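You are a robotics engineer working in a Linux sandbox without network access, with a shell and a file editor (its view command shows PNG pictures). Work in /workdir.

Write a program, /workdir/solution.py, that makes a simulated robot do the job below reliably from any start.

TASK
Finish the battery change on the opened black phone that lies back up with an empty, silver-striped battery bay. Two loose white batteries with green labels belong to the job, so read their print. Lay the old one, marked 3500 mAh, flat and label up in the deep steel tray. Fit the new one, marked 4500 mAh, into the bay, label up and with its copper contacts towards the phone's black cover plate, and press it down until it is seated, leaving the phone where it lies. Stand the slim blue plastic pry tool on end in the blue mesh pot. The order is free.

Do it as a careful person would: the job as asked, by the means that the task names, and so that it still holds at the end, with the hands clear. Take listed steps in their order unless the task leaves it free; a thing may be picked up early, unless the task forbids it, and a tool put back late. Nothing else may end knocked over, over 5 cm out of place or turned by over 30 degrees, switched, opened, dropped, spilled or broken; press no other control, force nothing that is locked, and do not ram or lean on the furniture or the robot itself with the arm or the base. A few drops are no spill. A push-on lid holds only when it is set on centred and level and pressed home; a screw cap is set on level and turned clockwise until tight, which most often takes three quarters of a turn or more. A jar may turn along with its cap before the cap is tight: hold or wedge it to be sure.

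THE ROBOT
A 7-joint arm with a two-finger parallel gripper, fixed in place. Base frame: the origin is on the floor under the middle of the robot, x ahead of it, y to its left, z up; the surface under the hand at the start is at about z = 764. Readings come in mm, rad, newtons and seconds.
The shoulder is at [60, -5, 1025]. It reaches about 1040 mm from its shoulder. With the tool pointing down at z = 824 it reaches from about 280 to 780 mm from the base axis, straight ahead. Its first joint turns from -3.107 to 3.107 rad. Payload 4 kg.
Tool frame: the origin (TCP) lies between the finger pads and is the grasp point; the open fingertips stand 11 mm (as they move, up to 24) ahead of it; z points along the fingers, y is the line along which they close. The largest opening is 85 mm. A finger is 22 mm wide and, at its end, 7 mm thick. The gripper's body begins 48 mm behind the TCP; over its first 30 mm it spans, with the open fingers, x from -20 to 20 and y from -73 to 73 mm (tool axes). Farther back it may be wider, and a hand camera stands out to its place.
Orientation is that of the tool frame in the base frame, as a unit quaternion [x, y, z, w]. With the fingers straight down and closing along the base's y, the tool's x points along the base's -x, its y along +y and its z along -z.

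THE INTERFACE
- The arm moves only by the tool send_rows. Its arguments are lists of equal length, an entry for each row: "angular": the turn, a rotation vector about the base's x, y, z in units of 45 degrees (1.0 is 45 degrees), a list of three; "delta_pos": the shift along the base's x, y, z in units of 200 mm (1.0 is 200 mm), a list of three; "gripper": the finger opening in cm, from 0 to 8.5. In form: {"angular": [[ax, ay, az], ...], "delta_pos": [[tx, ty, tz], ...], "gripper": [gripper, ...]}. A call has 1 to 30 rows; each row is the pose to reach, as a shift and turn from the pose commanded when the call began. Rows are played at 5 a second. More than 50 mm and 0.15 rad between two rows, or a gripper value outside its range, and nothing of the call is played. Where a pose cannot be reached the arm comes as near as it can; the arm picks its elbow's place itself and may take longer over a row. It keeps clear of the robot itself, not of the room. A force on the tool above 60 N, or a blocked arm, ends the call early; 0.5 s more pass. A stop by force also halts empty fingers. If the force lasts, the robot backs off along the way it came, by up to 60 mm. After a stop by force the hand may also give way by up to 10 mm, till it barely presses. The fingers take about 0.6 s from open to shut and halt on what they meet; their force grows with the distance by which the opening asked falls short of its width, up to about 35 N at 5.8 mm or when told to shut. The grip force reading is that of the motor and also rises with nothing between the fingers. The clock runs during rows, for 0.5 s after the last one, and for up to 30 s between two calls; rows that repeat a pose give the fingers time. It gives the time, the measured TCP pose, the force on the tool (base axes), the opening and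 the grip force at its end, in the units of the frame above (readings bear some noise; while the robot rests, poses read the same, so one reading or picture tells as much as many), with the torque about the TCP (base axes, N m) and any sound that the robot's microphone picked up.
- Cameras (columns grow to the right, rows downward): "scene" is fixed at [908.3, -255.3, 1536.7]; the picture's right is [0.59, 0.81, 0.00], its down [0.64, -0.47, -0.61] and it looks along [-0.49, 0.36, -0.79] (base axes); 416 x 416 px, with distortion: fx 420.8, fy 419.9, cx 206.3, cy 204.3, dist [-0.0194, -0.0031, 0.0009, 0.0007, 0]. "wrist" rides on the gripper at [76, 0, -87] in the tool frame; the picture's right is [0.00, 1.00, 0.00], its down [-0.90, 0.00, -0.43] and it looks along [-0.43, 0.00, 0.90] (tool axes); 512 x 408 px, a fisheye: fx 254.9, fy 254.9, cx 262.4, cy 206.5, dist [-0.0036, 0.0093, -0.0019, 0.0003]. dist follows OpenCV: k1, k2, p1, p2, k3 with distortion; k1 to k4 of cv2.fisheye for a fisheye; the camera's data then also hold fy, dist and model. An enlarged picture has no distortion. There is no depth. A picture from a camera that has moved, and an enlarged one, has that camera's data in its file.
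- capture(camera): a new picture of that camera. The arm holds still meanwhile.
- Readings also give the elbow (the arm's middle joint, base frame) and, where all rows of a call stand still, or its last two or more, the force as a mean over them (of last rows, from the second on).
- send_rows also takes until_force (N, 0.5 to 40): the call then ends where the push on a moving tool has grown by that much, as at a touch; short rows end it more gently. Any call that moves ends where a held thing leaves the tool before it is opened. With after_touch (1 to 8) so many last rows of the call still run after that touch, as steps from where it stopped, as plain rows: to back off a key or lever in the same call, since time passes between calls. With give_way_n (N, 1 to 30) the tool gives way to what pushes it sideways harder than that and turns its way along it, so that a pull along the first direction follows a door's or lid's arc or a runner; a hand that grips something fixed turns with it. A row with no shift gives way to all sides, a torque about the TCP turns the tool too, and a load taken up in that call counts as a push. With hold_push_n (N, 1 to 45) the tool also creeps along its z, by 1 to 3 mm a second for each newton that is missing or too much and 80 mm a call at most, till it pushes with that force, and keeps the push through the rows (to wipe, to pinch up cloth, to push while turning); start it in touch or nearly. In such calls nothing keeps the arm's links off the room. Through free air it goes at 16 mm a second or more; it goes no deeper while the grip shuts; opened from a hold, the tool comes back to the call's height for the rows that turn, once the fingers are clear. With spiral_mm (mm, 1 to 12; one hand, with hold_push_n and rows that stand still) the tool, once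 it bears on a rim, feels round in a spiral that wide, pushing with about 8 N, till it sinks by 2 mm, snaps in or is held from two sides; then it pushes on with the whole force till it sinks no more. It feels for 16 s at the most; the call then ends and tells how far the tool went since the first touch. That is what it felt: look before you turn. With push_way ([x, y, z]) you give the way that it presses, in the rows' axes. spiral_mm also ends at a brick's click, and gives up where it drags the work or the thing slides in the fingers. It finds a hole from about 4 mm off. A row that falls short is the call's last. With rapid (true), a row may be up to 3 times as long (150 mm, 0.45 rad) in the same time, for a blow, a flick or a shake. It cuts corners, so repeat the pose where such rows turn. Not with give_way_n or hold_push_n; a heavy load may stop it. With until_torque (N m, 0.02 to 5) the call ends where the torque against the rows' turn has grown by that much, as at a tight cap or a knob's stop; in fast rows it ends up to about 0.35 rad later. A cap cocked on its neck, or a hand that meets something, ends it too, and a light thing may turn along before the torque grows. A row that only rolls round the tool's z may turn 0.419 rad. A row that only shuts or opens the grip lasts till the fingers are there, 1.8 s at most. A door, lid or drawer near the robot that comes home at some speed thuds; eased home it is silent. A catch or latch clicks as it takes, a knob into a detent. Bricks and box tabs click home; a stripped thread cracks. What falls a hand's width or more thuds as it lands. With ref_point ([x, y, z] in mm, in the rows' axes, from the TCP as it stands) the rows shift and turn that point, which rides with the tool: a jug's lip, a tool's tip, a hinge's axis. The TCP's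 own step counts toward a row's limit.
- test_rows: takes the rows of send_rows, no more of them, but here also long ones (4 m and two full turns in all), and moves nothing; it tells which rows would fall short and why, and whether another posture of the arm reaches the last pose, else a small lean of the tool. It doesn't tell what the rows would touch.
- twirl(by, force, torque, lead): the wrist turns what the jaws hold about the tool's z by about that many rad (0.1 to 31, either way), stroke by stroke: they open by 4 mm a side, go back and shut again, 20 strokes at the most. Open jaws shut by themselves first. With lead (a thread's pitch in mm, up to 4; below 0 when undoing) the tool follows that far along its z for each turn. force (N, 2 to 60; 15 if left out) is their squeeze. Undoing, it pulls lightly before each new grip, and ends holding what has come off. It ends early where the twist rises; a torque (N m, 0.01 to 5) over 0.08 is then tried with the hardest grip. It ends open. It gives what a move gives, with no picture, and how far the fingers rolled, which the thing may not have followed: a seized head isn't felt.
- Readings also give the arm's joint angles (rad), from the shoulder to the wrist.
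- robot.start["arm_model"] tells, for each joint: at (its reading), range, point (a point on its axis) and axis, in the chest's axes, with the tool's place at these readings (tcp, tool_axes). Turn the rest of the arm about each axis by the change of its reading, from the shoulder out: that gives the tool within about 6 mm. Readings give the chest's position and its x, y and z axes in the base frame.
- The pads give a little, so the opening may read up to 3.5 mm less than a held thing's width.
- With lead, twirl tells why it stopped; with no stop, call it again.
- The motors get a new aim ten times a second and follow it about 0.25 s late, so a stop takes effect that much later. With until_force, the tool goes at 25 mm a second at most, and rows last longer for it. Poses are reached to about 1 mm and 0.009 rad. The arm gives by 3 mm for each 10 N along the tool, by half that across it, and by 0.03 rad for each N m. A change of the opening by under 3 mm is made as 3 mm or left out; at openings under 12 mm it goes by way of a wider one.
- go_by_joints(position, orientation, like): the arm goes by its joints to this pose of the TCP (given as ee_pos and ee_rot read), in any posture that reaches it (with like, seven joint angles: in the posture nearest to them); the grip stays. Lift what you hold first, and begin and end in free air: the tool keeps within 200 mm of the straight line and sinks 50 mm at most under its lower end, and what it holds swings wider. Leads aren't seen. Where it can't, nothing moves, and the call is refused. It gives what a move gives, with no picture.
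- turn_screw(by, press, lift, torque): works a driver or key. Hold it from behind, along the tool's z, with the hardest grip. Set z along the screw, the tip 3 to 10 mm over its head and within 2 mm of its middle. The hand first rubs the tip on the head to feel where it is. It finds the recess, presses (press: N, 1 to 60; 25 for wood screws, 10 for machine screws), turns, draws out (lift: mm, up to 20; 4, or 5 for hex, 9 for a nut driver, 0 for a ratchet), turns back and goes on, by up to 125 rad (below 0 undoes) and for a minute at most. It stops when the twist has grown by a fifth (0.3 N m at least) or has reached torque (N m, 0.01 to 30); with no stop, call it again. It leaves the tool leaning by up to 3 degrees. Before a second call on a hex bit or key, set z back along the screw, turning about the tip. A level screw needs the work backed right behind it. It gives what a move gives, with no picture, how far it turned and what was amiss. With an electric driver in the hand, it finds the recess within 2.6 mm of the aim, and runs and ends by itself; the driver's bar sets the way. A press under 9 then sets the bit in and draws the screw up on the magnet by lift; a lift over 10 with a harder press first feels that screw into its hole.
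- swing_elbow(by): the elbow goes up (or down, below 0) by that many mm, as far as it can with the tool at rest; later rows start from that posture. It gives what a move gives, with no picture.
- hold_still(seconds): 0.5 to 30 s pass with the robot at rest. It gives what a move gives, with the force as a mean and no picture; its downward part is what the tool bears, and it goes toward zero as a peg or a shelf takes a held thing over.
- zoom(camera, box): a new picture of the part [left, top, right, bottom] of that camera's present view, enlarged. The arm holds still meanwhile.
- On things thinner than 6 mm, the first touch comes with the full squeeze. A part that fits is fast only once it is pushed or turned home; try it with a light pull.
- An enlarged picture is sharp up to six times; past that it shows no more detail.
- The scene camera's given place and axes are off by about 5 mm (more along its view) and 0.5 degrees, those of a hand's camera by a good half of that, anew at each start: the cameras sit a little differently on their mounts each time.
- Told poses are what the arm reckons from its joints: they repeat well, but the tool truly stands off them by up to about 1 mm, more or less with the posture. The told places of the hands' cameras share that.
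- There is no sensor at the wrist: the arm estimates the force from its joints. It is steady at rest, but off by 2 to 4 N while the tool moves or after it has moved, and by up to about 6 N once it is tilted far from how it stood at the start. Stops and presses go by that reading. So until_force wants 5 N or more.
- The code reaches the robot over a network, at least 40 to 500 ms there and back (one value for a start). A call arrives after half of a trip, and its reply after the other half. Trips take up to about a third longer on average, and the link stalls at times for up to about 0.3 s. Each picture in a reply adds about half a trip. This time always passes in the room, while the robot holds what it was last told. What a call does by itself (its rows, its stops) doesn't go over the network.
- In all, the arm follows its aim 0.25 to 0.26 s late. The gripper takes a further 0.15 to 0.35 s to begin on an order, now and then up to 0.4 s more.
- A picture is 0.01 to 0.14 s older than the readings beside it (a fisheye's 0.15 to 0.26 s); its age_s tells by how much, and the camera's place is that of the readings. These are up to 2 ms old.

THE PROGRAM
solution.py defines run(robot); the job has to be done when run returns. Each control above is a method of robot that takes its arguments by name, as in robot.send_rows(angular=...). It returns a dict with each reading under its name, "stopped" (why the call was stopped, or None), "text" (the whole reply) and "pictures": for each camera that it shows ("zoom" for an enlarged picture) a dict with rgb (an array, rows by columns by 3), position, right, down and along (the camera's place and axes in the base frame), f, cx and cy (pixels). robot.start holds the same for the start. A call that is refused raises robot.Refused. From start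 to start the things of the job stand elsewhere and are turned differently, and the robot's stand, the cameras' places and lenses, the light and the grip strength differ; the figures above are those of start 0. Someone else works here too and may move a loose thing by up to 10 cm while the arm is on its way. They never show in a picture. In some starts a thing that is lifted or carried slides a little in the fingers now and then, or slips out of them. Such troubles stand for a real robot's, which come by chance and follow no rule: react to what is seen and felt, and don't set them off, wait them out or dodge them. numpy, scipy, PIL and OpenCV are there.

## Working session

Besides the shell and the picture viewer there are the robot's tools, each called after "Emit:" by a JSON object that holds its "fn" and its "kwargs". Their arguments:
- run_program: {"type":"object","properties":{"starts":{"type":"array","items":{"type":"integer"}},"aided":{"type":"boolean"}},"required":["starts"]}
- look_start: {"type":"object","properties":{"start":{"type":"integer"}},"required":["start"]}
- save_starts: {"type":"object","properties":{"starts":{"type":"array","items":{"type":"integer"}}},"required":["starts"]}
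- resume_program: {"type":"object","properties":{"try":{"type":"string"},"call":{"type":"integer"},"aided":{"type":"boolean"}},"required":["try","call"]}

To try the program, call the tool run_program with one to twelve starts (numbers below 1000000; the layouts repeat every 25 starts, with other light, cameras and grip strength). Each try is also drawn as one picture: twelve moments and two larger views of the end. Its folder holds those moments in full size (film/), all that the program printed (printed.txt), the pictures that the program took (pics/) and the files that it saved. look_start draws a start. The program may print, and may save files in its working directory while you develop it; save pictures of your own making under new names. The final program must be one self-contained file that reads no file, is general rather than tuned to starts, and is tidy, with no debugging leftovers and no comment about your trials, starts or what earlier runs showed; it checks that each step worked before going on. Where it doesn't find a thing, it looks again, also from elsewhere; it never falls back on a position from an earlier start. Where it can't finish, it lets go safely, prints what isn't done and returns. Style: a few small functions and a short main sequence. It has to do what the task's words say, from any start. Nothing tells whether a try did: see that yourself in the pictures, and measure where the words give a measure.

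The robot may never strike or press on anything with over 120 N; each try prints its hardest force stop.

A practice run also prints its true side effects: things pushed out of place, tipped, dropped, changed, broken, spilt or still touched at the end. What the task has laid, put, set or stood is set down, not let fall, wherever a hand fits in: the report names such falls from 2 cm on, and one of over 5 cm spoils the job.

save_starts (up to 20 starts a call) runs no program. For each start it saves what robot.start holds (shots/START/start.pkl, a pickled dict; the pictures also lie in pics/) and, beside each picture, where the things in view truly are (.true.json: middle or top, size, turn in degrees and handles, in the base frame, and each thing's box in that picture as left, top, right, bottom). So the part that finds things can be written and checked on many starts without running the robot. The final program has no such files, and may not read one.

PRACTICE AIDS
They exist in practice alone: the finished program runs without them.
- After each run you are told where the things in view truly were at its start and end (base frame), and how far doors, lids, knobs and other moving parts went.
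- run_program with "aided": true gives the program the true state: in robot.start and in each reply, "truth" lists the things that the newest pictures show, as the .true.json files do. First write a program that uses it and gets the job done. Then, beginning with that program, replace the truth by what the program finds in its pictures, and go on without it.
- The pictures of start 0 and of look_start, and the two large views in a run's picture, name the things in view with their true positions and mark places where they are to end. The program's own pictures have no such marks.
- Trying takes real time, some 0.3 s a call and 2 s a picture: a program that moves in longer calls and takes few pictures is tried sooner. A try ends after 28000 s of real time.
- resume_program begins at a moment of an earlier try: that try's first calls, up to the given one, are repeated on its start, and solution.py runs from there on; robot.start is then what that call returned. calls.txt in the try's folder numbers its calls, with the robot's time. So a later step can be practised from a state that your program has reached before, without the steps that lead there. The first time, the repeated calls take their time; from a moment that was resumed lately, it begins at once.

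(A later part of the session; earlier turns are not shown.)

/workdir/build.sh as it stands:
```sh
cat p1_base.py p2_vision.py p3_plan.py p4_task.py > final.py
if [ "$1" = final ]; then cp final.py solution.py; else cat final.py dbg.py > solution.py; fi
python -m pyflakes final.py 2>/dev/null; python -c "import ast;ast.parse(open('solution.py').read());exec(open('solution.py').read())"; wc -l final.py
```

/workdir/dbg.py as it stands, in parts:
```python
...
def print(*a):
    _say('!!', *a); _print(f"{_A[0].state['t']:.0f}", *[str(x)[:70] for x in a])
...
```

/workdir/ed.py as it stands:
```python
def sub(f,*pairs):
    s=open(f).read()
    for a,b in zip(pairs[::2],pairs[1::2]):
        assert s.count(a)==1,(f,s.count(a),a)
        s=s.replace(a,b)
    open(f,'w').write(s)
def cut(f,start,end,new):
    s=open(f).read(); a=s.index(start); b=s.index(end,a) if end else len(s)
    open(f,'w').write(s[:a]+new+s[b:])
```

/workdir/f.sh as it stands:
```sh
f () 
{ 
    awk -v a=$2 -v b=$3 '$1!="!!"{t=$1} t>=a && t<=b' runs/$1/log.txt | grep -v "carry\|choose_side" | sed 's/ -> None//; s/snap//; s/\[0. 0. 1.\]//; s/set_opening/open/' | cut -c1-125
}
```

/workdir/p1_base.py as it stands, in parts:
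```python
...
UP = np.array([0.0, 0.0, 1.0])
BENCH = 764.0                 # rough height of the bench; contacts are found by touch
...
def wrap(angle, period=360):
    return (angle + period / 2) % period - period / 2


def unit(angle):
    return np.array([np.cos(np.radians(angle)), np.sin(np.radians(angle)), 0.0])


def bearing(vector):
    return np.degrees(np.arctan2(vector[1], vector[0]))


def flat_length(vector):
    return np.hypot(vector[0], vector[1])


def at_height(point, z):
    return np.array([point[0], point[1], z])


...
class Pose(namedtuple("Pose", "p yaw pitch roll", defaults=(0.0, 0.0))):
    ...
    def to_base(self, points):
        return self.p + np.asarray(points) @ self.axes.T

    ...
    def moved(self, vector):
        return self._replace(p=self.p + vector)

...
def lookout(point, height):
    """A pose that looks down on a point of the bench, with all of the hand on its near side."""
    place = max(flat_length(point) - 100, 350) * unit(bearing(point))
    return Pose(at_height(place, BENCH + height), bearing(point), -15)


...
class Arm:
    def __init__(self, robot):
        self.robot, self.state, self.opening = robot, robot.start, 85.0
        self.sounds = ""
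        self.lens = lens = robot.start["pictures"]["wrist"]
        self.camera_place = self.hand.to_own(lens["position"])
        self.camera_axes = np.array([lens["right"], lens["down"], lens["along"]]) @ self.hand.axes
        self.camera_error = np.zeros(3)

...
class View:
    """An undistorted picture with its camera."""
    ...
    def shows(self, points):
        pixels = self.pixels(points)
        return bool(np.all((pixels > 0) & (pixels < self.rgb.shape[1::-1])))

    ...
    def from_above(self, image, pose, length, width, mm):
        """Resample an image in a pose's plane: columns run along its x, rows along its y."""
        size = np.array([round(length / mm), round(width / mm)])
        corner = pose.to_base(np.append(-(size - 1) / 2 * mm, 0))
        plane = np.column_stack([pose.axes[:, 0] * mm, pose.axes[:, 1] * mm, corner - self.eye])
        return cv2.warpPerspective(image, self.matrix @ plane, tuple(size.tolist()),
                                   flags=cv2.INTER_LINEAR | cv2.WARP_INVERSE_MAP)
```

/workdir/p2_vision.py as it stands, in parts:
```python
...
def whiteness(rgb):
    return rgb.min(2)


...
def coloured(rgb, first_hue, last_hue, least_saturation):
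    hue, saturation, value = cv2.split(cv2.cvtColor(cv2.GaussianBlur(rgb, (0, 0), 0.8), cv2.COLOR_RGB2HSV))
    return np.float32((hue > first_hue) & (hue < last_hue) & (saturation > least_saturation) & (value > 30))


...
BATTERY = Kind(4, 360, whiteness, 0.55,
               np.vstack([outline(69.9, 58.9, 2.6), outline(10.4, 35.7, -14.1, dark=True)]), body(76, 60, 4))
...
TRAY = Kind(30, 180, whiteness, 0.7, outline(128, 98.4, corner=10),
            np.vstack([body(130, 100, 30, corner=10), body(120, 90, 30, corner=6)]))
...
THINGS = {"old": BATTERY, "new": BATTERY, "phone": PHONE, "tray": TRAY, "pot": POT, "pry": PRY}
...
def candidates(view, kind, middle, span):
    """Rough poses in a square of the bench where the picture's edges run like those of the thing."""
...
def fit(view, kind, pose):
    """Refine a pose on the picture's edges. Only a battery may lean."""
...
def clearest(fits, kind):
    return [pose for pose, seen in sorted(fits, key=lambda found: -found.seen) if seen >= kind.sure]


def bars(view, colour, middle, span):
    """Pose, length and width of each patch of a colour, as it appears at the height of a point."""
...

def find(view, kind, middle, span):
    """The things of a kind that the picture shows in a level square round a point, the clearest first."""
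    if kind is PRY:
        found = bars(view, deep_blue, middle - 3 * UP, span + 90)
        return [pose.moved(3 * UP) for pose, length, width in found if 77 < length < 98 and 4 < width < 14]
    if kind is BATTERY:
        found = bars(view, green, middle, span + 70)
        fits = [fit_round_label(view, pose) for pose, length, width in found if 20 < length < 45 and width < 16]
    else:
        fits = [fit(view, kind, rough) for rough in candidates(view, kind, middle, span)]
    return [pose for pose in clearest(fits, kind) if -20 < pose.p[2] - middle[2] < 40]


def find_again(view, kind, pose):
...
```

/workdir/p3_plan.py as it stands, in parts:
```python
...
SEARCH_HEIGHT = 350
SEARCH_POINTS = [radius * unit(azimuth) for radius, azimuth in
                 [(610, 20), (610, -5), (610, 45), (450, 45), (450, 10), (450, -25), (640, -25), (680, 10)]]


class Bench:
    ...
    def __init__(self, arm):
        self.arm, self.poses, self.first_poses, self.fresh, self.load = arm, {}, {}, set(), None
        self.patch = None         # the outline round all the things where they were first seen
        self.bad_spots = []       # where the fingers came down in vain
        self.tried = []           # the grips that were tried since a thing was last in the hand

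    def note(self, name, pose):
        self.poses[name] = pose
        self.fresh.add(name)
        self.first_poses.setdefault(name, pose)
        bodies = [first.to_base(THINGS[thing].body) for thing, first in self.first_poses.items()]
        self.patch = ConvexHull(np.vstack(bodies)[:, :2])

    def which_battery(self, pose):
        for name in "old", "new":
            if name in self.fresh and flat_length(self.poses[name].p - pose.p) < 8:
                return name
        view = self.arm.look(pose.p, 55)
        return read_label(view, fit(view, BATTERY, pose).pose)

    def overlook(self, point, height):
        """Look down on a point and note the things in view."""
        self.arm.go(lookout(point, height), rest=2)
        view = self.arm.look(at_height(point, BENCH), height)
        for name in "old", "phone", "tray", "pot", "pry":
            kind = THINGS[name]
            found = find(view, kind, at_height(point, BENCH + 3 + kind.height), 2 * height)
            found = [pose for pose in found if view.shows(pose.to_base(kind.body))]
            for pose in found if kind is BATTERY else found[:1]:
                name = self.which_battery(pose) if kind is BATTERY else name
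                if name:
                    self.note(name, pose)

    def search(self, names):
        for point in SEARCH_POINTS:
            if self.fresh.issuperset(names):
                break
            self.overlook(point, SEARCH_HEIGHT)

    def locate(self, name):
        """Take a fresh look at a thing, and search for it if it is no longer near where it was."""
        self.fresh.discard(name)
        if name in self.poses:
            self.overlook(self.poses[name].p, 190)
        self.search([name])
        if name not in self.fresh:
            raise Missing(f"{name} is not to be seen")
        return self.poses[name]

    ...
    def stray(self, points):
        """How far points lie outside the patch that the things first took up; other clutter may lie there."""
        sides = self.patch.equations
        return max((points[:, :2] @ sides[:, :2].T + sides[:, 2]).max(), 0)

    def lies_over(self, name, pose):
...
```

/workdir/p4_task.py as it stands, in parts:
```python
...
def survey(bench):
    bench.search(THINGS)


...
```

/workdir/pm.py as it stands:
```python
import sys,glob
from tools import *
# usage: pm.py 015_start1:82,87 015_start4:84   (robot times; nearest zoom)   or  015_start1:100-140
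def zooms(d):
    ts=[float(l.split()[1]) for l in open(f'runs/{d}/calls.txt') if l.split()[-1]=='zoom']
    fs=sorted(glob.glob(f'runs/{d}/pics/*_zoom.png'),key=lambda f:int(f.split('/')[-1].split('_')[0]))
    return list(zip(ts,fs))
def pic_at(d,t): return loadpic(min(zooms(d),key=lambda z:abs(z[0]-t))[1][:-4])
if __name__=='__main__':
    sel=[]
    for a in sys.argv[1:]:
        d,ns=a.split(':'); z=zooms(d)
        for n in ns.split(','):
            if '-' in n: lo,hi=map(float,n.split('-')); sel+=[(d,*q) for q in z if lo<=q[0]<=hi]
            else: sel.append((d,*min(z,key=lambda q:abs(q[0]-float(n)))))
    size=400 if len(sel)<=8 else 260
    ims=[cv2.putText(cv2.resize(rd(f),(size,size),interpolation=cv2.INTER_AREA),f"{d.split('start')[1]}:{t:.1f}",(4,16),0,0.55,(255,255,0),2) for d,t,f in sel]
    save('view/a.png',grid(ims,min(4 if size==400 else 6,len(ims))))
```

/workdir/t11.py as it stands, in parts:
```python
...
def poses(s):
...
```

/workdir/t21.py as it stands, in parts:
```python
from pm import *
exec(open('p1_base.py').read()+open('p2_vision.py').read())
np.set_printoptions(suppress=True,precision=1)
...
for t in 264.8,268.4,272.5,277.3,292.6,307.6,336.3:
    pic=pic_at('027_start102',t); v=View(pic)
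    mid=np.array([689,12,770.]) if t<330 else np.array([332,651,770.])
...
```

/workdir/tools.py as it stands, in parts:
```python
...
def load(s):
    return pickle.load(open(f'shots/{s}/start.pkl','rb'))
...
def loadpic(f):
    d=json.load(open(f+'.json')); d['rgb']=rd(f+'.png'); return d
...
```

View /workdir/view/a.png

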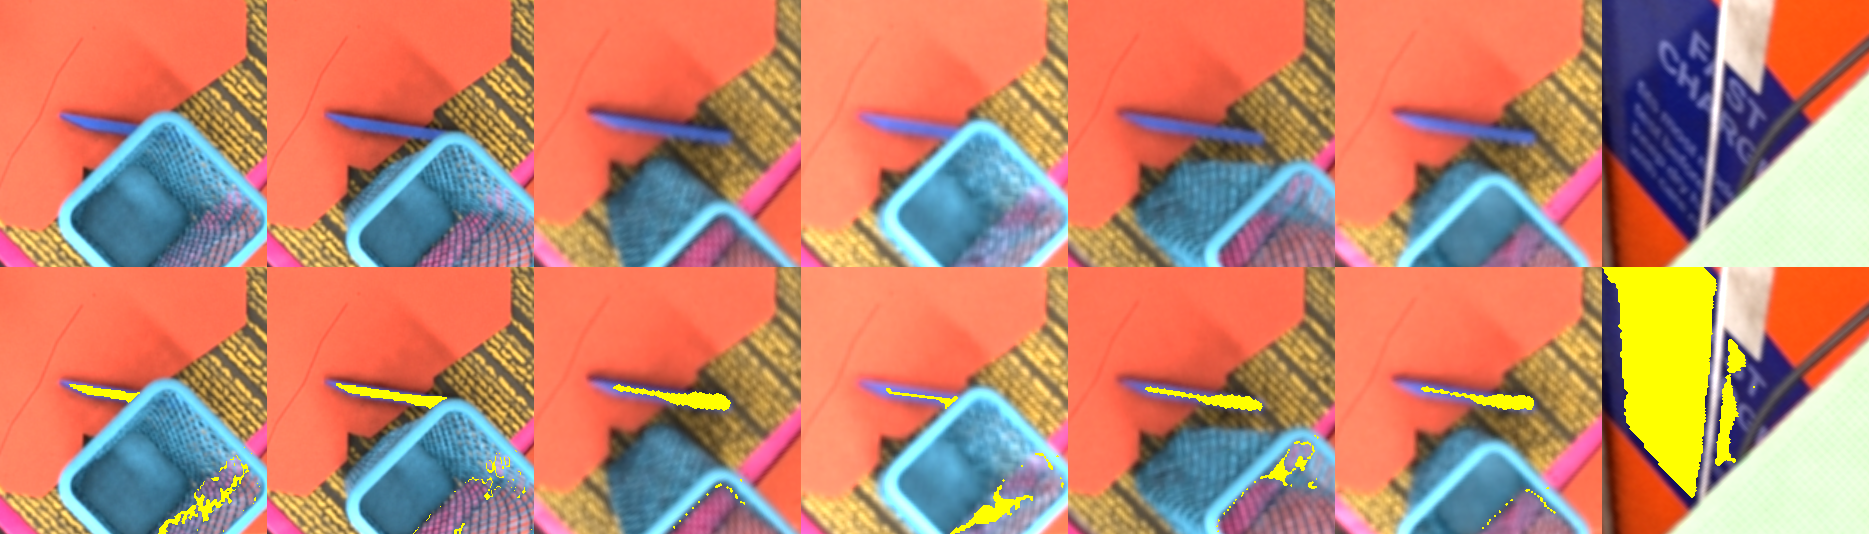

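```bash
cd /workdir && cat > t22.py <<'EOF'
from pm import *
import re,os,pickle
from multiprocessing import Pool
exec(open('p1_base.py').read()+open('p2_vision.py').read())
np.set_printoptions(suppress=True,precision=0)
V={'242':lambda r:coloured(r,213,242,0.3),'262':lambda r:coloured(r,213,262,0.3),'285':lambda r:coloured(r,213,285,0.3)}
def job(d):
    log=open(f'runs/{d}/log.txt').read()
    num=lambda s:np.array([float(x) for x in s.split()])
    prys=[num(m) for m in re.findall(r'(?:locate|confirm) pry -> \[([^\]]*)\]',log)]
    prys=[p for p in prys if p[1]<500]
    if d=='027_start102': prys.append(np.array([689,12,770.]))
    pots=[num(m) for m in re.findall(r'locate pot -> \[([^\]]*)\]',log)]
    out=[]
    for t,f in zooms(d):
        pic=json.load(open(f[:-4]+'.json'))
        if pic['position'][2]<1030 or pic['f']>500: continue
        v=View(loadpic(f[:-4])); h=v.eye[2]-868
        mid=at_height(v.eye+49*unit(bearing(v.eye)),770)
        for k,c in V.items():
            for p,l,w in bars(v,c,mid,2*h+90):
                if l>45 and l<110 and w<16:
                    dp=min([flat_length(p.p-q) for q in prys],default=999); dq=min([flat_length(p.p-q) for q in pots],default=999)
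                    out.append((d,t,k,round(h),p.p,l,w,dp,dq))
    return out
if __name__=='__main__':
    ds=[d for d in sorted(os.listdir('runs')) if d[:3] in('019','021','023','024','027') and os.path.exists(f'runs/{d}/log.txt')]
    R=sum(Pool(4).map(job,ds),[]); pickle.dump(R,open('t22.pkl','wb'))
    for k in V:
        for far in 0,1:
            T=[r for r in R if r[2]==k and (r[3]>270)==far]
            L=np.array([r[5] for r in T if r[7]<20]); W=np.array([r[6] for r in T if r[7]<20])
            print(k,'far' if far else 'near',len(L),'len',np.percentile(L,[0,5,15,50,95,100]),'wid',np.percentile(W,[0,5,50,95,100]),'n>77',(L>77).sum())
            F=[r for r in T if r[7]>=20 and r[5]>60 and r[6]<14]
            print('   false:',len(F),[(r[0][4:].replace('start',''),round(r[1]),round(r[5]),round(r[6]),round(r[8])) for r in F][:14])
EOF
nproc; timeout 550 python t22.py
```

```text
2
242 near 218 len [47. 69. 84. 86. 89. 92.] wid [ 7.  7.  8. 11. 13.] n>77 201
   false: 9 [('40', 226, 65, 11, 77), ('42', 612, 63, 12, 40), ('42', 634, 62, 14, 39), ('42', 657, 64, 13, 40), ('42', 680, 60, 13, 41), ('42', 726, 63, 12, 39), ('42', 748, 64, 13, 40), ('42', 796, 60, 14, 41), ('42', 842, 62, 12, 41)]
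242 far 66 len [46. 58. 71. 82. 85. 87.] wid [ 6.  6.  8. 11. 13.] n>77 51
   false: 0 []
262 near 219 len [45. 70. 85. 87. 90. 93.] wid [ 8.  8.  9. 11. 13.] n>77 201
   false: 10 [('40', 226, 65, 11, 77), ('42', 612, 64, 12, 40), ('42', 634, 62, 14, 40), ('42', 657, 64, 13, 40), ('42', 680, 61, 13, 42), ('42', 726, 63, 12, 39), ('42', 748, 64, 14, 40), ('42', 796, 60, 14, 41), ('42', 818, 60, 13, 42), ('42', 842, 62, 12, 41)]
262 far 68 len [50. 56. 76. 84. 87. 89.] wid [ 8.  8.  9. 11. 13.] n>77 56
   false: 0 []
285 near 217 len [48. 71. 86. 87. 91. 93.] wid [ 8.  9. 10. 12. 13.] n>77 201
   false: 10 [('40', 226, 65, 11, 77), ('42', 314, 65, 10, 145), ('42', 612, 64, 13, 40), ('42', 634, 62, 14, 40), ('42', 657, 65, 13, 41), ('42', 680, 61, 13, 42), ('42', 726, 63, 13, 39), ('42', 748, 64, 14, 40), ('42', 818, 60, 13, 42), ('42', 842, 63, 13, 41)]
285 far 68 len [54. 59. 80. 86. 89. 91.] wid [ 9.  9. 10. 12. 13.] n>77 61
   false: 3 [('102', 332, 60, 10, 774), ('102', 373, 62, 8, 775), ('102', 426, 60, 8, 776)]
```

```bash
cd /workdir && python - <<'EOF'
from ed import *
sub('p1_base.py',"place = max(flat_length(point) - 100, 350) * unit(bearing(point))","place = np.clip(flat_length(point) - 100, 350, 740) * unit(bearing(point))")
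sub('p2_vision.py',"""        found = bars(view, deep_blue, middle - 3 * UP, span + 90)
        return [pose.moved(3 * UP) for pose, length, width in found if 77 < length < 98 and 4 < width < 14]
""","""        found = bars(view, deep_blue, middle - 3 * UP, span + 90)
        shortest = 83 - np.linalg.norm(view.eye - middle) / 28      # from afar its thin ends fade away
        return [pose.moved(3 * UP) for pose, length, width in found if shortest < length < 98 and 4 < width < 14]
""")
sub('p3_plan.py',"""(450, -25), (640, -25), (680, 10)]]
""","""(450, -25), (640, -25), (680, 10)]]
NEARBY = [(0, 0, 0), (0, 110, 0), (0, -110, 0), (-90, 0, 0), (60, 0, 0)]      # ahead and to the left of a place
""",
"""            found = [pose for pose in found if view.shows(pose.to_base(kind.body))]
""","""            found = [pose for pose in found if view.shows(pose.to_base(kind.body)) and self.stray(pose.p[None]) < 250]
""",
"""    def search(self, names):
        for point in SEARCH_POINTS:
            if self.fresh.issuperset(names):
                break
            self.overlook(point, SEARCH_HEIGHT)
""","""    def search(self, names, points, height):
        for point in points:
            if not self.fresh.issuperset(names):
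                self.overlook(point, height)
""",
"""        \"\"\"Take a fresh look at a thing, and search for it if it is no longer near where it was.\"\"\"
        self.fresh.discard(name)
        if name in self.poses:
            self.overlook(self.poses[name].p, 190)
        self.search([name])
""","""        \"\"\"Take a fresh look at a thing: where it was, then from other sides, then all over the bench.\"\"\"
        self.fresh.discard(name)
        if name in self.poses:
            last = self.poses[name].p
            self.search([name], Pose(last, bearing(last)).to_base(NEARBY), 190)
        self.search([name], SEARCH_POINTS, SEARCH_HEIGHT)
""",
"""        self.patch = None         # the outline round all the things where they were first seen
""","""        self.patch = np.zeros((0, 3))      # the sides of the outline round the things where they were first seen
""",
"self.patch = ConvexHull(np.vstack(bodies)[:, :2])","self.patch = ConvexHull(np.vstack(bodies)[:, :2]).equations",
"""        sides = self.patch.equations
        return max((points[:, :2] @ sides[:, :2].T + sides[:, 2]).max(), 0)
""","""        return np.max(points[:, :2] @ self.patch[:, :2].T + self.patch[:, 2], initial=0)
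""")
sub('p4_task.py',"bench.search(THINGS)","bench.search(THINGS, SEARCH_POINTS, SEARCH_HEIGHT)")
EOF
sh build.sh; awk '$2>250 && $2<268' runs/027_start102/calls.txt; python pm.py 027_start102:140-145 027_start105:130-160
```

```text
1045 final.py
135 250.9 s send_rows
136 252.8 s send_rows
137 253.1 s zoom
138 253.7 s test_rows
139 256.2 s send_rows
140 259.4 s send_rows
141 260.9 s send_rows
142 264.5 s send_rows
143 264.8 s zoom
144 266.3 s zoom
```

View /workdir/view/a.png

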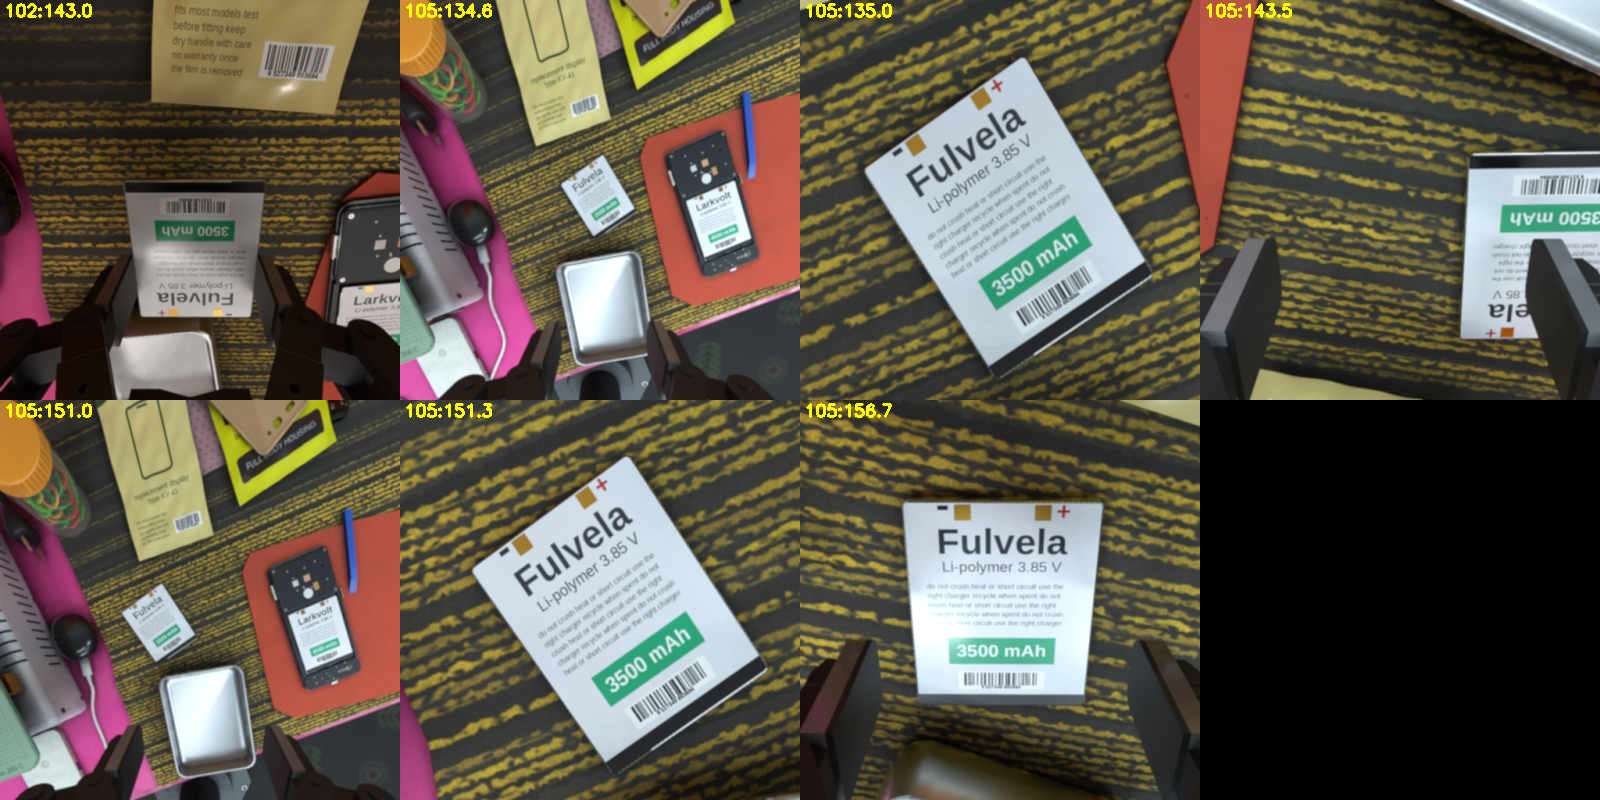

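```bash
cd /workdir && source f.sh; f 027_start102 125 175 | cut -c1-170; echo; f 027_start105 115 290 | cut -c1-150 | grep -v "open \(6\|5\)[0-9.]* hand"
```

```text
126 touch 22  -> True hand [585.4 303.6 780.4] -134.9 0.1 0.0 w 68.6 F [-0.6 -1.4  1.2] 
130 open 51.50000000000001 hand [586.5 303.9 782.9] -134.8 0.4 0.0 w 60.1 F [-1.5 -1.7  6.8] 
134 measure in hand [ 10.3   0.1 -16.2] 179.9 -0.2 0.4 w 60.1
!! trouble: tray is not where it was
155 touch 30 -> True hand [587.4 304.4 786.4] -134.9 0.3 0.1 w 60.1 F [-0.7 -1.4  1.9] 
157 open 68.5 hand [587.4 304.4 786.5] -134.9 0.3 0.1 w 69.3 F [-0.8 -1.4  1. ] 
167 locate old -> [579.1 297.2 769.8] 45.0 0.2 0.3 
170 locate tray -> [424.3 242.3 796.1] 52.3 0.0 -0.0 
170 choose_grip old 3 -> [585.9 304.3 782.2] -135.0 0.0 0.0 open 68 

118 touch 22  -> True hand [614.4 261.5 779.9] -134.8 0.0 -0.1 w 68.8 F [-0.8 -1.   0.7] 
125 measure in hand [  0.2   0.2 -15.7] 180.0 0.3 0.4 w 60.0
!! trouble: stopped in row 4: the held thing left the tool
134 locate old -> [584.9 250.7 771.4] 56.2 -0.0 0.3 
134 choose_grip old 3 -> [584.9 250.7 783.9] -123.8 0.0 0.0 open 68 
!! trouble: old is not where it was
151 locate old -> [551.7 290.9 771.5] 57.1 -0.0 -0.0 
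151 choose_grip old 3 -> [551.7 290.9 784. ] 57.1 0.0 0.0 open 68 
156 confirm old -> [551.4 291.4 766.9] 57.2 -0.2 0.0 
164 touch 22  -> True hand [551.4 290.9 779.9] 57.2 -0.1 0.1 w 68.8 F [ 1.  -1.3  1.8] 
172 measure in hand [ -0.5  -0.2 -15.9] 0.2 -0.1 -0.2 w 60.0
!! trouble: stopped in row 5: the held thing left the tool
177 locate old -> [551.3 290.6 771.3] 57.2 0.2 -0.0 
177 choose_grip old 3 -> [551.3 290.6 783.8] -122.8 0.0 0.0 open 68 
186 confirm old -> [551.8 291.  767. ] 57.2 -0.1 0.1 
194 touch 22  -> True hand [551.7 290.8 780.3] -123.0 -0.1 -0.1 w 68.4 F [0.4 0.5 2.2] 
!! trouble: stopped in row 6: the held thing left the tool
208 locate old -> [551.7 291.1 771.7] 56.9 0.2 0.1 
208 choose_grip old 3 -> [551.7 291.1 784.2] -123.1 0.0 0.0 open 68 
217 confirm old -> [552.4 291.4 766.8] 57.0 -0.0 0.2 
225 touch 22  -> True hand [552.1 291.2 780. ] -122.8 0.3 -0.1 w 68.4 F [-0.8 -1.5  1.1] 
233 measure in hand [  0.1   0.2 -15.8] 179.9 0.4 0.2 w 60.0
!! trouble: stopped in row 8: the held thing left the tool
243 locate old -> [508.5 237.1 801.1] 92.7 0.3 -0.4 
243 choose_grip old 3 -> [508.4 237.2 814. ] 92.7 0.3 -0.4 open 67 
243 choose_grip old 3 -> [508.5 237.1 813.6] -87.3 0.0 0.0 open 68 
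251 confirm old -> [509.3 237.8 796.9] 92.9 -0.2 0.3 
259 touch 22  -> False hand [508.9 237.4 801.5] -87.0 -0.1 0.2 w 68.8 F [-0.1 -0.9  0.4] 
267 measure in hand [-0.6  0.1 -5.3] 180.0 -0.3 0.6 w 59.6
272 confirm tray -> [467.1 190.7 792.5] 33.1 -0.0 0.0 
274 measure in hand [ -0.9  -0.1 -11.5] -179.1 -4.3 0.9 w 60.0
282 touch 30 -> True hand [467.5 191.  789.3] -57.8 -4.5 1.1 w 60.0 F [-0.1 -1.1  1. ] 
290 locate old -> [468.5 189.9 771.9] 122.0 1.9 -0.5 
```

```bash
cd /workdir && source f.sh; f 027_start102 100 126 | cut -c1-150; cat > t23.py <<'EOF'
from pm import *
exec(open('p1_base.py').read()+open('p2_vision.py').read())
np.set_printoptions(suppress=True,precision=1)
for t,f in zooms('027_start102'):
    if t>126: break
    pic=json.load(open(f[:-4]+'.json'))
    if pic['position'][2]<1030 or pic['f']>500: continue
    v=View(loadpic(f[:-4])); h=v.eye[2]-868
    mid=at_height(v.eye+49*unit(bearing(v.eye)),797)
    fits=[fit(v,TRAY,r) for r in candidates(v,TRAY,mid,2*h)]
    print(t,round(h),[(q.pose.p,round(q.pose.yaw),round(q.seen,2),v.shows(q.pose.to_base(TRAY.body))) for q in fits if q.seen>0.5])
EOF
python t23.py
```

```text
101 press_home hand [573.8 164.1 894.1] 15.7 -0.1 -0.0 w 0.0 F [ 0.9 -1.7 -1.1] 
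103 locate new -> [574.  164.2 775.7] 51.0 0.2 0.5 
103 new_is_in_bay -> True [-0.6  0.1  1.4] -0.3 0.2 0.5
107 locate old -> [578.3 296.7 769.2] 45.0 -0.2 0.5 
107 choose_grip old 3 -> [583.5 301.7 784.1] -135.1 12.2 -0.5 open 67 
107 choose_grip old 3 -> [585.4 303.8 781.8] -135.0 0.0 0.0 open 68 
118 confirm old -> [579.  296.7 767. ] 45.0 -0.5 0.3 
126 touch 22  -> True hand [585.4 303.6 780.4] -134.9 0.1 0.0 w 68.6 F [-0.6 -1.4  1.2] 
11.1 349 [(array([423.7, 242.4, 798.8]), 52, np.float64(0.98), True), (array([ 742. , -110.3,  750.9]), 134, np.float64(0.59), True)]
16.8 188 [(array([422.8, 242.8, 790.7]), 52, np.float64(0.86), True), (array([535.7, 301.7, 788. ]), 135, np.float64(0.64), False)]
33.1 188 [(array([548.5, 299.8, 787.1]), 135, np.float64(0.57), False)]
85.3 188 [(array([423.1, 242.5, 790.6]), 52, np.float64(0.81), True)]
103.2 188 [(array([423.1, 242.7, 790.8]), 52, np.float64(0.98), True)]
107.1 189 [(array([422.9, 244. , 791.4]), 52, np.float64(0.66), False)]
```

```bash
cd /workdir && cat > t24.py <<'EOF'
from pm import *
import re,os,pickle
from multiprocessing import Pool
cv2.setNumThreads(1)
exec(open('p1_base.py').read()+open('p2_vision.py').read())
def job(d):
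    out=[]
    for t,f in zooms(d)[:60]:
        pic=json.load(open(f[:-4]+'.json'))
        if pic['position'][2]<1030 or pic['f']>500: continue
        v=View(loadpic(f[:-4])); h=v.eye[2]-868
        for name in 'tray','pot','phone':
            kind=THINGS[name]
            mid=at_height(v.eye+49*unit(bearing(v.eye)),767+kind.height)
            for q in [fit(v,kind,r) for r in candidates(v,kind,mid,2*h)]:
                if q.seen>0.4 and v.shows(q.pose.to_base(kind.body)) and -20<q.pose.p[2]-mid[2]<40:
                    out.append((d,t,f,name,round(h),q.pose.p,q.pose[1:],q.seen))
    return out
if __name__=='__main__':
    ds=[d for d in sorted(os.listdir('runs')) if d[:3] in('021','023','024','027') and os.path.exists(f'runs/{d}/log.txt')]
    R=sum(Pool(2).map(job,ds),[]); pickle.dump(R,open('t24.pkl','wb')); print(len(R))
EOF
OMP_NUM_THREADS=1 OPENBLAS_NUM_THREADS=1 timeout 570 python t24.py
```

```text
800
```

```bash
cd /workdir && cat > t25.py <<'EOF'
from pm import *
import pickle,collections
exec(open('p1_base.py').read()+open('p2_vision.py').read())
np.set_printoptions(suppress=True,precision=2,linewidth=200)
R=pickle.load(open('t24.pkl','rb'))
for name in 'tray','pot','phone':
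    kind=THINGS[name]; T=[];F=[]
    for d in sorted({r[0] for r in R}):
        Q=[r for r in R if r[0]==d and r[3]==name]
        good=[r for r in Q if r[7]>0.8] or [max(Q,key=lambda r:r[7])]
        for r in Q:
            ok=any(flat_length(r[5]-g[5])<6 and abs(wrap(r[6][0]-g[6][0],kind.period))<4 for g in good)
            extra=0
            if name=='tray':
                v=View(loadpic(r[2][:-4])); im=v.from_above(whiteness(v.rgb),Pose(r[5],*r[6]),170,140,2.0)
                inner=im[14:-14,14:-14]; ring=np.ones(im.shape,bool); ring[8:-8,8:-8]=0
                extra=(np.median(inner)+10)/(np.median(im[ring])+10)
            (T if ok else F).append((r[7],extra,r[0][4:].replace('start',''),round(r[1]),r[4],r[5].round(),round(r[6][0])))
    print(name,'true',len(T),np.percentile([t[0] for t in T],[0,2,5,15,50]),'ratio',np.percentile([t[1] for t in T],[0,2,5,15,50]))
    print(name,'false',len(F),np.percentile([t[0] for t in F],[50,85,95,100]) if F else '','ratio',np.percentile([t[1] for t in F],[50,85,95,100]) if F else '')
    for f in sorted(F,key=lambda f:-f[0])[:7]: print('    ',round(f[0],2),round(float(f[1]),2),*f[2:])
EOF
python t25.py
```

```text
tray true 139 [0.67 0.7  0.76 0.81 0.88] ratio [1.63 1.89 1.94 2.1  2.49]
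tray false 187 [0.51 0.59 0.66 0.75] ratio [2.21 2.8  3.6  7.65]
     0.75 1.01 32 156 189 [ 658. -165.  791.] 45
     0.75 0.97 44 434 188 [ 697. -128.  789.] 45
     0.75 0.96 49 242 189 [ 694. -128.  788.] 45
     0.74 0.99 42 319 188 [759. -54. 787.] 45
     0.74 1.03 100 182 188 [ 696. -128.  801.] 45
     0.73 0.9 49 296 189 [ 694. -128.  789.] 45
     0.72 2.23 44 19 348 [426. 147. 803.] 29
pot true 102 [0.41 0.68 0.74 0.78 0.88] ratio [0. 0. 0. 0. 0.]
pot false 9 [0.46 0.52 0.61 0.67] ratio [0. 0. 0. 0.]
     0.67 0.0 102 302 349 [696. -35. 836.] 44
     0.53 0.0 48 157 188 [327. 249. 837.] 52
     0.48 0.0 40 124 189 [438. 339. 859.] 45
     0.47 0.0 58 184 188 [507. 278. 842.] 40
     0.46 0.0 37 145 188 [437. 128. 846.] 46
     0.45 0.0 105 177 188 [488. 215. 851.] 33
     0.44 0.0 48 215 189 [586.  32. 851.] 43
phone true 233 [0.44 0.52 0.54 0.58 0.68] ratio [0. 0. 0. 0. 0.]
phone false 130 [0.45 0.5  0.55 0.66] ratio [0. 0. 0. 0.]
     0.66 0.0 38 161 188 [632. 186. 782.] 43
     0.65 0.0 102 325 348 [573. 161. 778.] 52
     0.64 0.0 102 277 348 [573. 160. 780.] 52
     0.57 0.0 40 226 188 [585. 207. 786.] 46
     0.57 0.0 34 7 348 [605. 236. 776.] 225
     0.56 0.0 105 16 348 [641. 127. 775.] 225
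     0.56 0.0 37 13 348 [606.  90. 783.] 225
```

```bash
cd /workdir && python - <<'EOF'
from ed import *
sub('p2_vision.py','''def find(view, kind, middle, span):
''','''def shines(view, tray):
    """Whether a place is brighter than its surroundings, as bare steel is."""
    patch = view.from_above(whiteness(view.rgb), tray, 210, 180, 2.0) + 10
    return np.median(patch[24:-24, 24:-24]) > 1.35 * np.median(patch)


def find(view, kind, middle, span):
''',
"""    return [pose for pose in clearest(fits, kind) if -20 < pose.p[2] - middle[2] < 40]
""","""    return [pose for pose in clearest(fits, kind)
            if -20 < pose.p[2] - middle[2] < 40 and (kind is not TRAY or shines(view, pose))]
""")
cut('p3_plan.py','''        for name in "old", "phone", "tray", "pot", "pry":''','''    def search(self''','''
        def sightings(kind):
            found = find(view, kind, at_height(point, BENCH + 3 + kind.height), 2 * height)
            return [pose for pose in found if view.shows(pose.to_base(kind.body)) and self.stray(pose.p[None]) < 250]

        for pose in sightings(BATTERY):
            if name := self.which_battery(pose):
                self.note(name, pose)
        for name in "phone", "tray", "pot", "pry":
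            if name not in self.fresh or view.shows(self.poses[name].to_base(THINGS[name].body)):
                for pose in sightings(THINGS[name])[:1]:
                    self.note(name, pose)

''')
EOF
python --version; sed -n '/def overlook/,/def known/p' p3_plan.py
cat > t26.py <<'EOF'
from pm import *
import pickle
exec(open('p1_base.py').read()+open('p2_vision.py').read())
np.set_printoptions(suppress=True,precision=2,linewidth=200)
R=pickle.load(open('t24.pkl','rb')); T=[];F=[]
for d in sorted({r[0] for r in R}):
    Q=[r for r in R if r[0]==d and r[3]=='tray']
    good=[r for r in Q if r[7]>0.8] or [max(Q,key=lambda r:r[7])]
    for r in Q:
        if r[7]<0.6: continue
        ok=any(flat_length(r[5]-g[5])<6 and abs(wrap(r[6][0]-g[6][0],180))<4 for g in good)
        v=View(loadpic(r[2][:-4])); patch=v.from_above(whiteness(v.rgb),Pose(r[5],*r[6]),210,180,2.0)+10
        (T if ok else F).append((round(float(r[7]),2),round(float(np.median(patch[24:-24,24:-24])/np.median(patch)),2),r[0][9:],round(r[1]),r[5].round().tolist()))
print(np.percentile([t[1] for t in T],[0,2,10,50]))
for f in sorted(F,reverse=True): 
    if f[1]>1.15: print(f)
EOF
python t26.py
```

```text
Python 3.13.15
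    def overlook(self, point, height):
        """Look down on a point and note the things in view."""
        self.arm.go(lookout(point, height), rest=2)
        view = self.arm.look(at_height(point, BENCH), height)

        def sightings(kind):
            found = find(view, kind, at_height(point, BENCH + 3 + kind.height), 2 * height)
            return [pose for pose in found if view.shows(pose.to_base(kind.body)) and self.stray(pose.p[None]) < 250]

        for pose in sightings(BATTERY):
            if name := self.which_battery(pose):
                self.note(name, pose)
        for name in "phone", "tray", "pot", "pry":
            if name not in self.fresh or view.shows(self.poses[name].to_base(THINGS[name].body)):
                for pose in sightings(THINGS[name])[:1]:
                    self.note(name, pose)

    def search(self, names, points, height):
        for point in points:
            if not self.fresh.issuperset(names):
                self.overlook(point, height)

    def locate(self, name):
        """Take a fresh look at a thing: where it was, then from other sides, then all over the bench."""
        self.fresh.discard(name)
        if name in self.poses:
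            last = self.poses[name].p
            self.search([name], Pose(last, bearing(last)).to_base(NEARBY), 190)
        self.search([name], SEARCH_POINTS, SEARCH_HEIGHT)
        if name not in self.fresh:
            raise Missing(f"{name} is not to be seen")
        return self.poses[name]

    def known(self, name):
[1.29 1.58 1.69 1.99]
(0.72, 1.86, '44', 19, [426.0, 147.0, 803.0])
(0.64, 2.52, '37', 7, [687.0, 567.0, 782.0])
(0.63, 2.45, '102', 170, [446.0, 245.0, 802.0])
(0.63, 2.01, '44', 240, [436.0, 160.0, 793.0])
(0.62, 3.79, '47', 11, [749.0, 490.0, 784.0])
(0.62, 2.89, '102', 308, [811.0, -36.0, 805.0])
(0.62, 2.38, '102', 170, [419.0, 266.0, 802.0])
(0.62, 2.13, '32', 101, [391.0, 111.0, 795.0])
(0.61, 4.2, '39', 8, [744.0, 491.0, 796.0])
(0.61, 1.19, '102', 268, [698.0, -58.0, 795.0])
(0.6, 1.19, '102', 316, [698.0, -58.0, 795.0])
```

```bash
cd /workdir && sed -i 's/> 1.35 \* np.median(patch)/> 1.3 * np.median(patch)/' p2_vision.py && sh build.sh && cat >> solution.py <<'EOF'
JOBS = {k: v for k, v in JOBS.items() if 'pry' in k}
EOF
```

```text
1056 final.py
```

Emit:
{"fn": "resume_program", "kwargs": {"try": "027_start102", "call": 141}}

```text
start 102: the program crashed; ended at 261 s after 0 calls; force stops 0; side effects: none; picture: runs/028_start102/film.png
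truly, at the start (base frame, mm): old 3500 mAh battery middle [580.0, 297.0, 766.0], turned -45.0 degrees; inside of the steel wash tray top [424.0, 242.0, 767.0], turned -128.0 degrees; smartphone middle [587.0, 178.0, 770.0], turned -39.0 degrees; pry tool middle [645.0, 61.0, 770.0], turned -103.0 degrees; blue tool pot top [693.0, -42.0, 767.0], turned -45.0 degrees; perforated silicone pad middle [386.0, 498.0, 863.0], turned -45.0 degrees; steel wash tray middle [424.0, 242.0, 779.0], turned -128.0 degrees; usb plug middle [432.0, 393.0, 767.0], turned -57.0 degrees; earbud case lid middle [464.0, 415.0, 779.0], turned to -0.0 degrees (shut 0.0, open 100.0); earbud case middle [464.0, 415.0, 767.0], turned -45.0 degrees; phone back cover middle [259.0, 375.0, 767.0], turned -45.0 degrees; spare parts box middle [628.0, 506.0, 1021.0], turned -44.0 degrees; jar lid middle [591.0, 470.0, 847.0], turned -45.0 degrees; spare parts box middle [629.0, 509.0, 996.0], turned -45.0 degrees; spare parts box middle [636.0, 502.0, 970.0], turned -44.0 degrees; screen separator middle [431.0, 539.0, 814.0], turned -45.0 degrees
truly, at the end (base frame, mm): old 3500 mAh battery middle [424.0, 242.0, 770.0], turned 52.0 degrees; inside of the steel wash tray top [424.0, 242.0, 767.0], turned -128.0 degrees; smartphone middle [587.0, 178.0, 770.0], turned -39.0 degrees; pry tool middle [689.0, 12.0, 771.0], turned 156.0 degrees; blue tool pot top [693.0, -42.0, 767.0], turned -45.0 degrees; mesh tool pot middle [693.0, -42.0, 808.0], turned -45.0 degrees; small work mat top [622.0, 108.0, 767.0], turned -45.0 degrees; new 4500 mAh battery middle [576.0, 164.0, 772.0], turned -39.0 degrees; bent tweezers middle [834.0, 37.0, 765.0], turned -36.0 degrees; bent tweezer leg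 middle [841.0, 36.0, 765.0], turned to -0.0 degrees (shut 0.0, open 5.0); board shield middle [618.0, 217.0, 773.0], turned -39.0 degrees; display frame middle [845.0, -70.0, 767.0], turned -32.0 degrees; thick usb plug middle [835.0, -134.0, 774.0], turned 25.0 degrees; crumpled tissue middle [881.0, 89.0, 773.0], its own corners [[843.0, 84.0, 764.0], [887.0, 56.0, 765.0], [921.0, 93.0, 772.0], [878.0, 123.0, 768.0]], 86% lying open; spare parts box middle [905.0, 233.0, 970.0], turned -45.0 degrees; spare parts box middle [902.0, 231.0, 1024.0], turned -45.0 degrees
truly, parts that move: earbud case lid turns from 0 (shut) to 100 (open) degrees: -0 at the start, -0 to -0 on the way, -0 at the end; shallow bench drawer slides from 0 (shut) to 270 (open) mm: 0 at the start, 0 to 0 on the way, 0 at the end; bent tweezer leg turns from 0 (shut) to 5 (open) degrees: -0 at the start, -0 to -0 on the way, -0 at the end
Traceback (most recent call last):
  File "solution.py", line 1050, in run
    bench = Bench(Arm(robot))
                  ~~~^^^^^^^
  File "solution.py", line 1082, in _i
    def _i(self, robot): _init(self, robot); _A[:] = [self]
                         ~~~~~^^^^^^^^^^^^^
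  File "solution.py", line 128, in __init__
    self.lens = lens = robot.start["pictures"]["wrist"]
                       ~~~~~~~~~~~~~~~~~~~~~~~^^^^^^^^^
KeyError: 'wrist'
```

```bash
cd /workdir && cat > res_pry.py <<'EOF'
JOBS = {k: v for k, v in JOBS.items() if 'pry' in k}
_run = run
def run(robot):
    robot.start["pictures"] = robot.capture(camera="wrist")["pictures"]
    _run(robot)
EOF
sh build.sh && cat res_pry.py >> solution.py
```

```text
1056 final.py
```

Emit:
{"fn": "resume_program", "kwargs": {"try": "027_start102", "call": 141}}

```text
start 102: the program ran to its end; ended at 724 s after 261 calls; force stops 0; side effects: none; picture: runs/029_start102/film.png
truly, at the start (base frame, mm): old 3500 mAh battery middle [580.0, 297.0, 766.0], turned -45.0 degrees; inside of the steel wash tray top [424.0, 242.0, 767.0], turned -128.0 degrees; smartphone middle [587.0, 178.0, 770.0], turned -39.0 degrees; pry tool middle [645.0, 61.0, 770.0], turned -103.0 degrees; blue tool pot top [693.0, -42.0, 767.0], turned -45.0 degrees; perforated silicone pad middle [386.0, 498.0, 863.0], turned -45.0 degrees; steel wash tray middle [424.0, 242.0, 779.0], turned -128.0 degrees; usb plug middle [432.0, 393.0, 767.0], turned -57.0 degrees; earbud case lid middle [464.0, 415.0, 779.0], turned to -0.0 degrees (shut 0.0, open 100.0); earbud case middle [464.0, 415.0, 767.0], turned -45.0 degrees; phone back cover middle [259.0, 375.0, 767.0], turned -45.0 degrees; spare parts box middle [628.0, 506.0, 1021.0], turned -44.0 degrees; jar lid middle [591.0, 470.0, 847.0], turned -45.0 degrees; spare parts box middle [629.0, 509.0, 996.0], turned -45.0 degrees; spare parts box middle [636.0, 502.0, 970.0], turned -44.0 degrees; screen separator middle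 [431.0, 539.0, 814.0], turned -45.0 degrees
truly, at the end (base frame, mm): old 3500 mAh battery middle [424.0, 242.0, 770.0], turned 53.0 degrees; inside of the steel wash tray top [424.0, 242.0, 767.0], turned -127.0 degrees; smartphone middle [587.0, 178.0, 770.0], turned -39.0 degrees; pry tool middle [710.0, -28.0, 811.0], turned -44.0 degrees; blue tool pot top [693.0, -42.0, 767.0], turned -45.0 degrees; mesh tool pot middle [693.0, -42.0, 808.0], turned -45.0 degrees; small work mat top [623.0, 108.0, 767.0], turned -45.0 degrees; new 4500 mAh battery middle [576.0, 164.0, 772.0], turned -39.0 degrees; board shield middle [618.0, 217.0, 773.0], turned -39.0 degrees; display frame middle [845.0, -70.0, 767.0], turned -32.0 degrees; bent tweezers middle [834.0, 37.0, 765.0], turned -36.0 degrees; thick usb plug middle [835.0, -134.0, 774.0], turned 25.0 degrees; bent tweezer leg middle [841.0, 36.0, 765.0], turned to -0.0 degrees (shut 0.0, open 5.0); shallow bench drawer middle [548.0, 213.0, 707.0], slid to 0.0 (shut 0.0, open 270.0); crumpled tissue middle [881.0, 89.0, 773.0], its own corners [[843.0, 84.0, 764.0], [887.0, 56.0, 765.0], [921.0, 93.0, 772.0], [878.0, 123.0, 768.0]], 86% lying open; steel wash tray middle [424.0, 242.0, 779.0], turned -127.0 degrees
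truly, parts that move: earbud case lid turns from 0 (shut) to 100 (open) degrees: -0 at the start, -0 to -0 on the way, -0 at the end; bent tweezer leg turns from 0 (shut) to 5 (open) degrees: -0 at the start, -0 to -0 on the way, -0 at the end; white phone charging port slides from 0 (shut) to 0 (open) mm: 0 at the start, 0 to 0 on the way, 0 at the end; white phone power key slides from 0 (shut) to 0 (open) mm: -0 at the start, -0 to -0 on the way, -0 at the end; heat button slides from 0 (shut) to 2 (open) mm: -0 at the start, -0 to -0 on the way, -0 at the end; sixty degree key slides from 0 (shut) to 2 (open) mm: -0 at the start, -0 to -0 on the way, -0 at the end; ninety degree key slides from 0 (shut) to 2 (open) mm: -0 at the start, -0 to -0 on the way, -0 at the end; vacuum button slides from 0 (shut) to 2 (open) mm: -0 at the start, -0 to -0 on the way, -0 at the end
297 trouble: phone is not where it was
305 trouble: phone is not where it was
313 trouble: phone is not where it was
383 trouble: pry is not to be seen in the fingers
433 trouble: pry is not to be seen in the fingers
485 trouble: pry is not to be seen in the fingers
525 trouble: pry is not to be seen in the fingers
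551 trouble: stopped in row 9: the held thing left the tool
592 trouble: something is in the hand's way
723 all done
```

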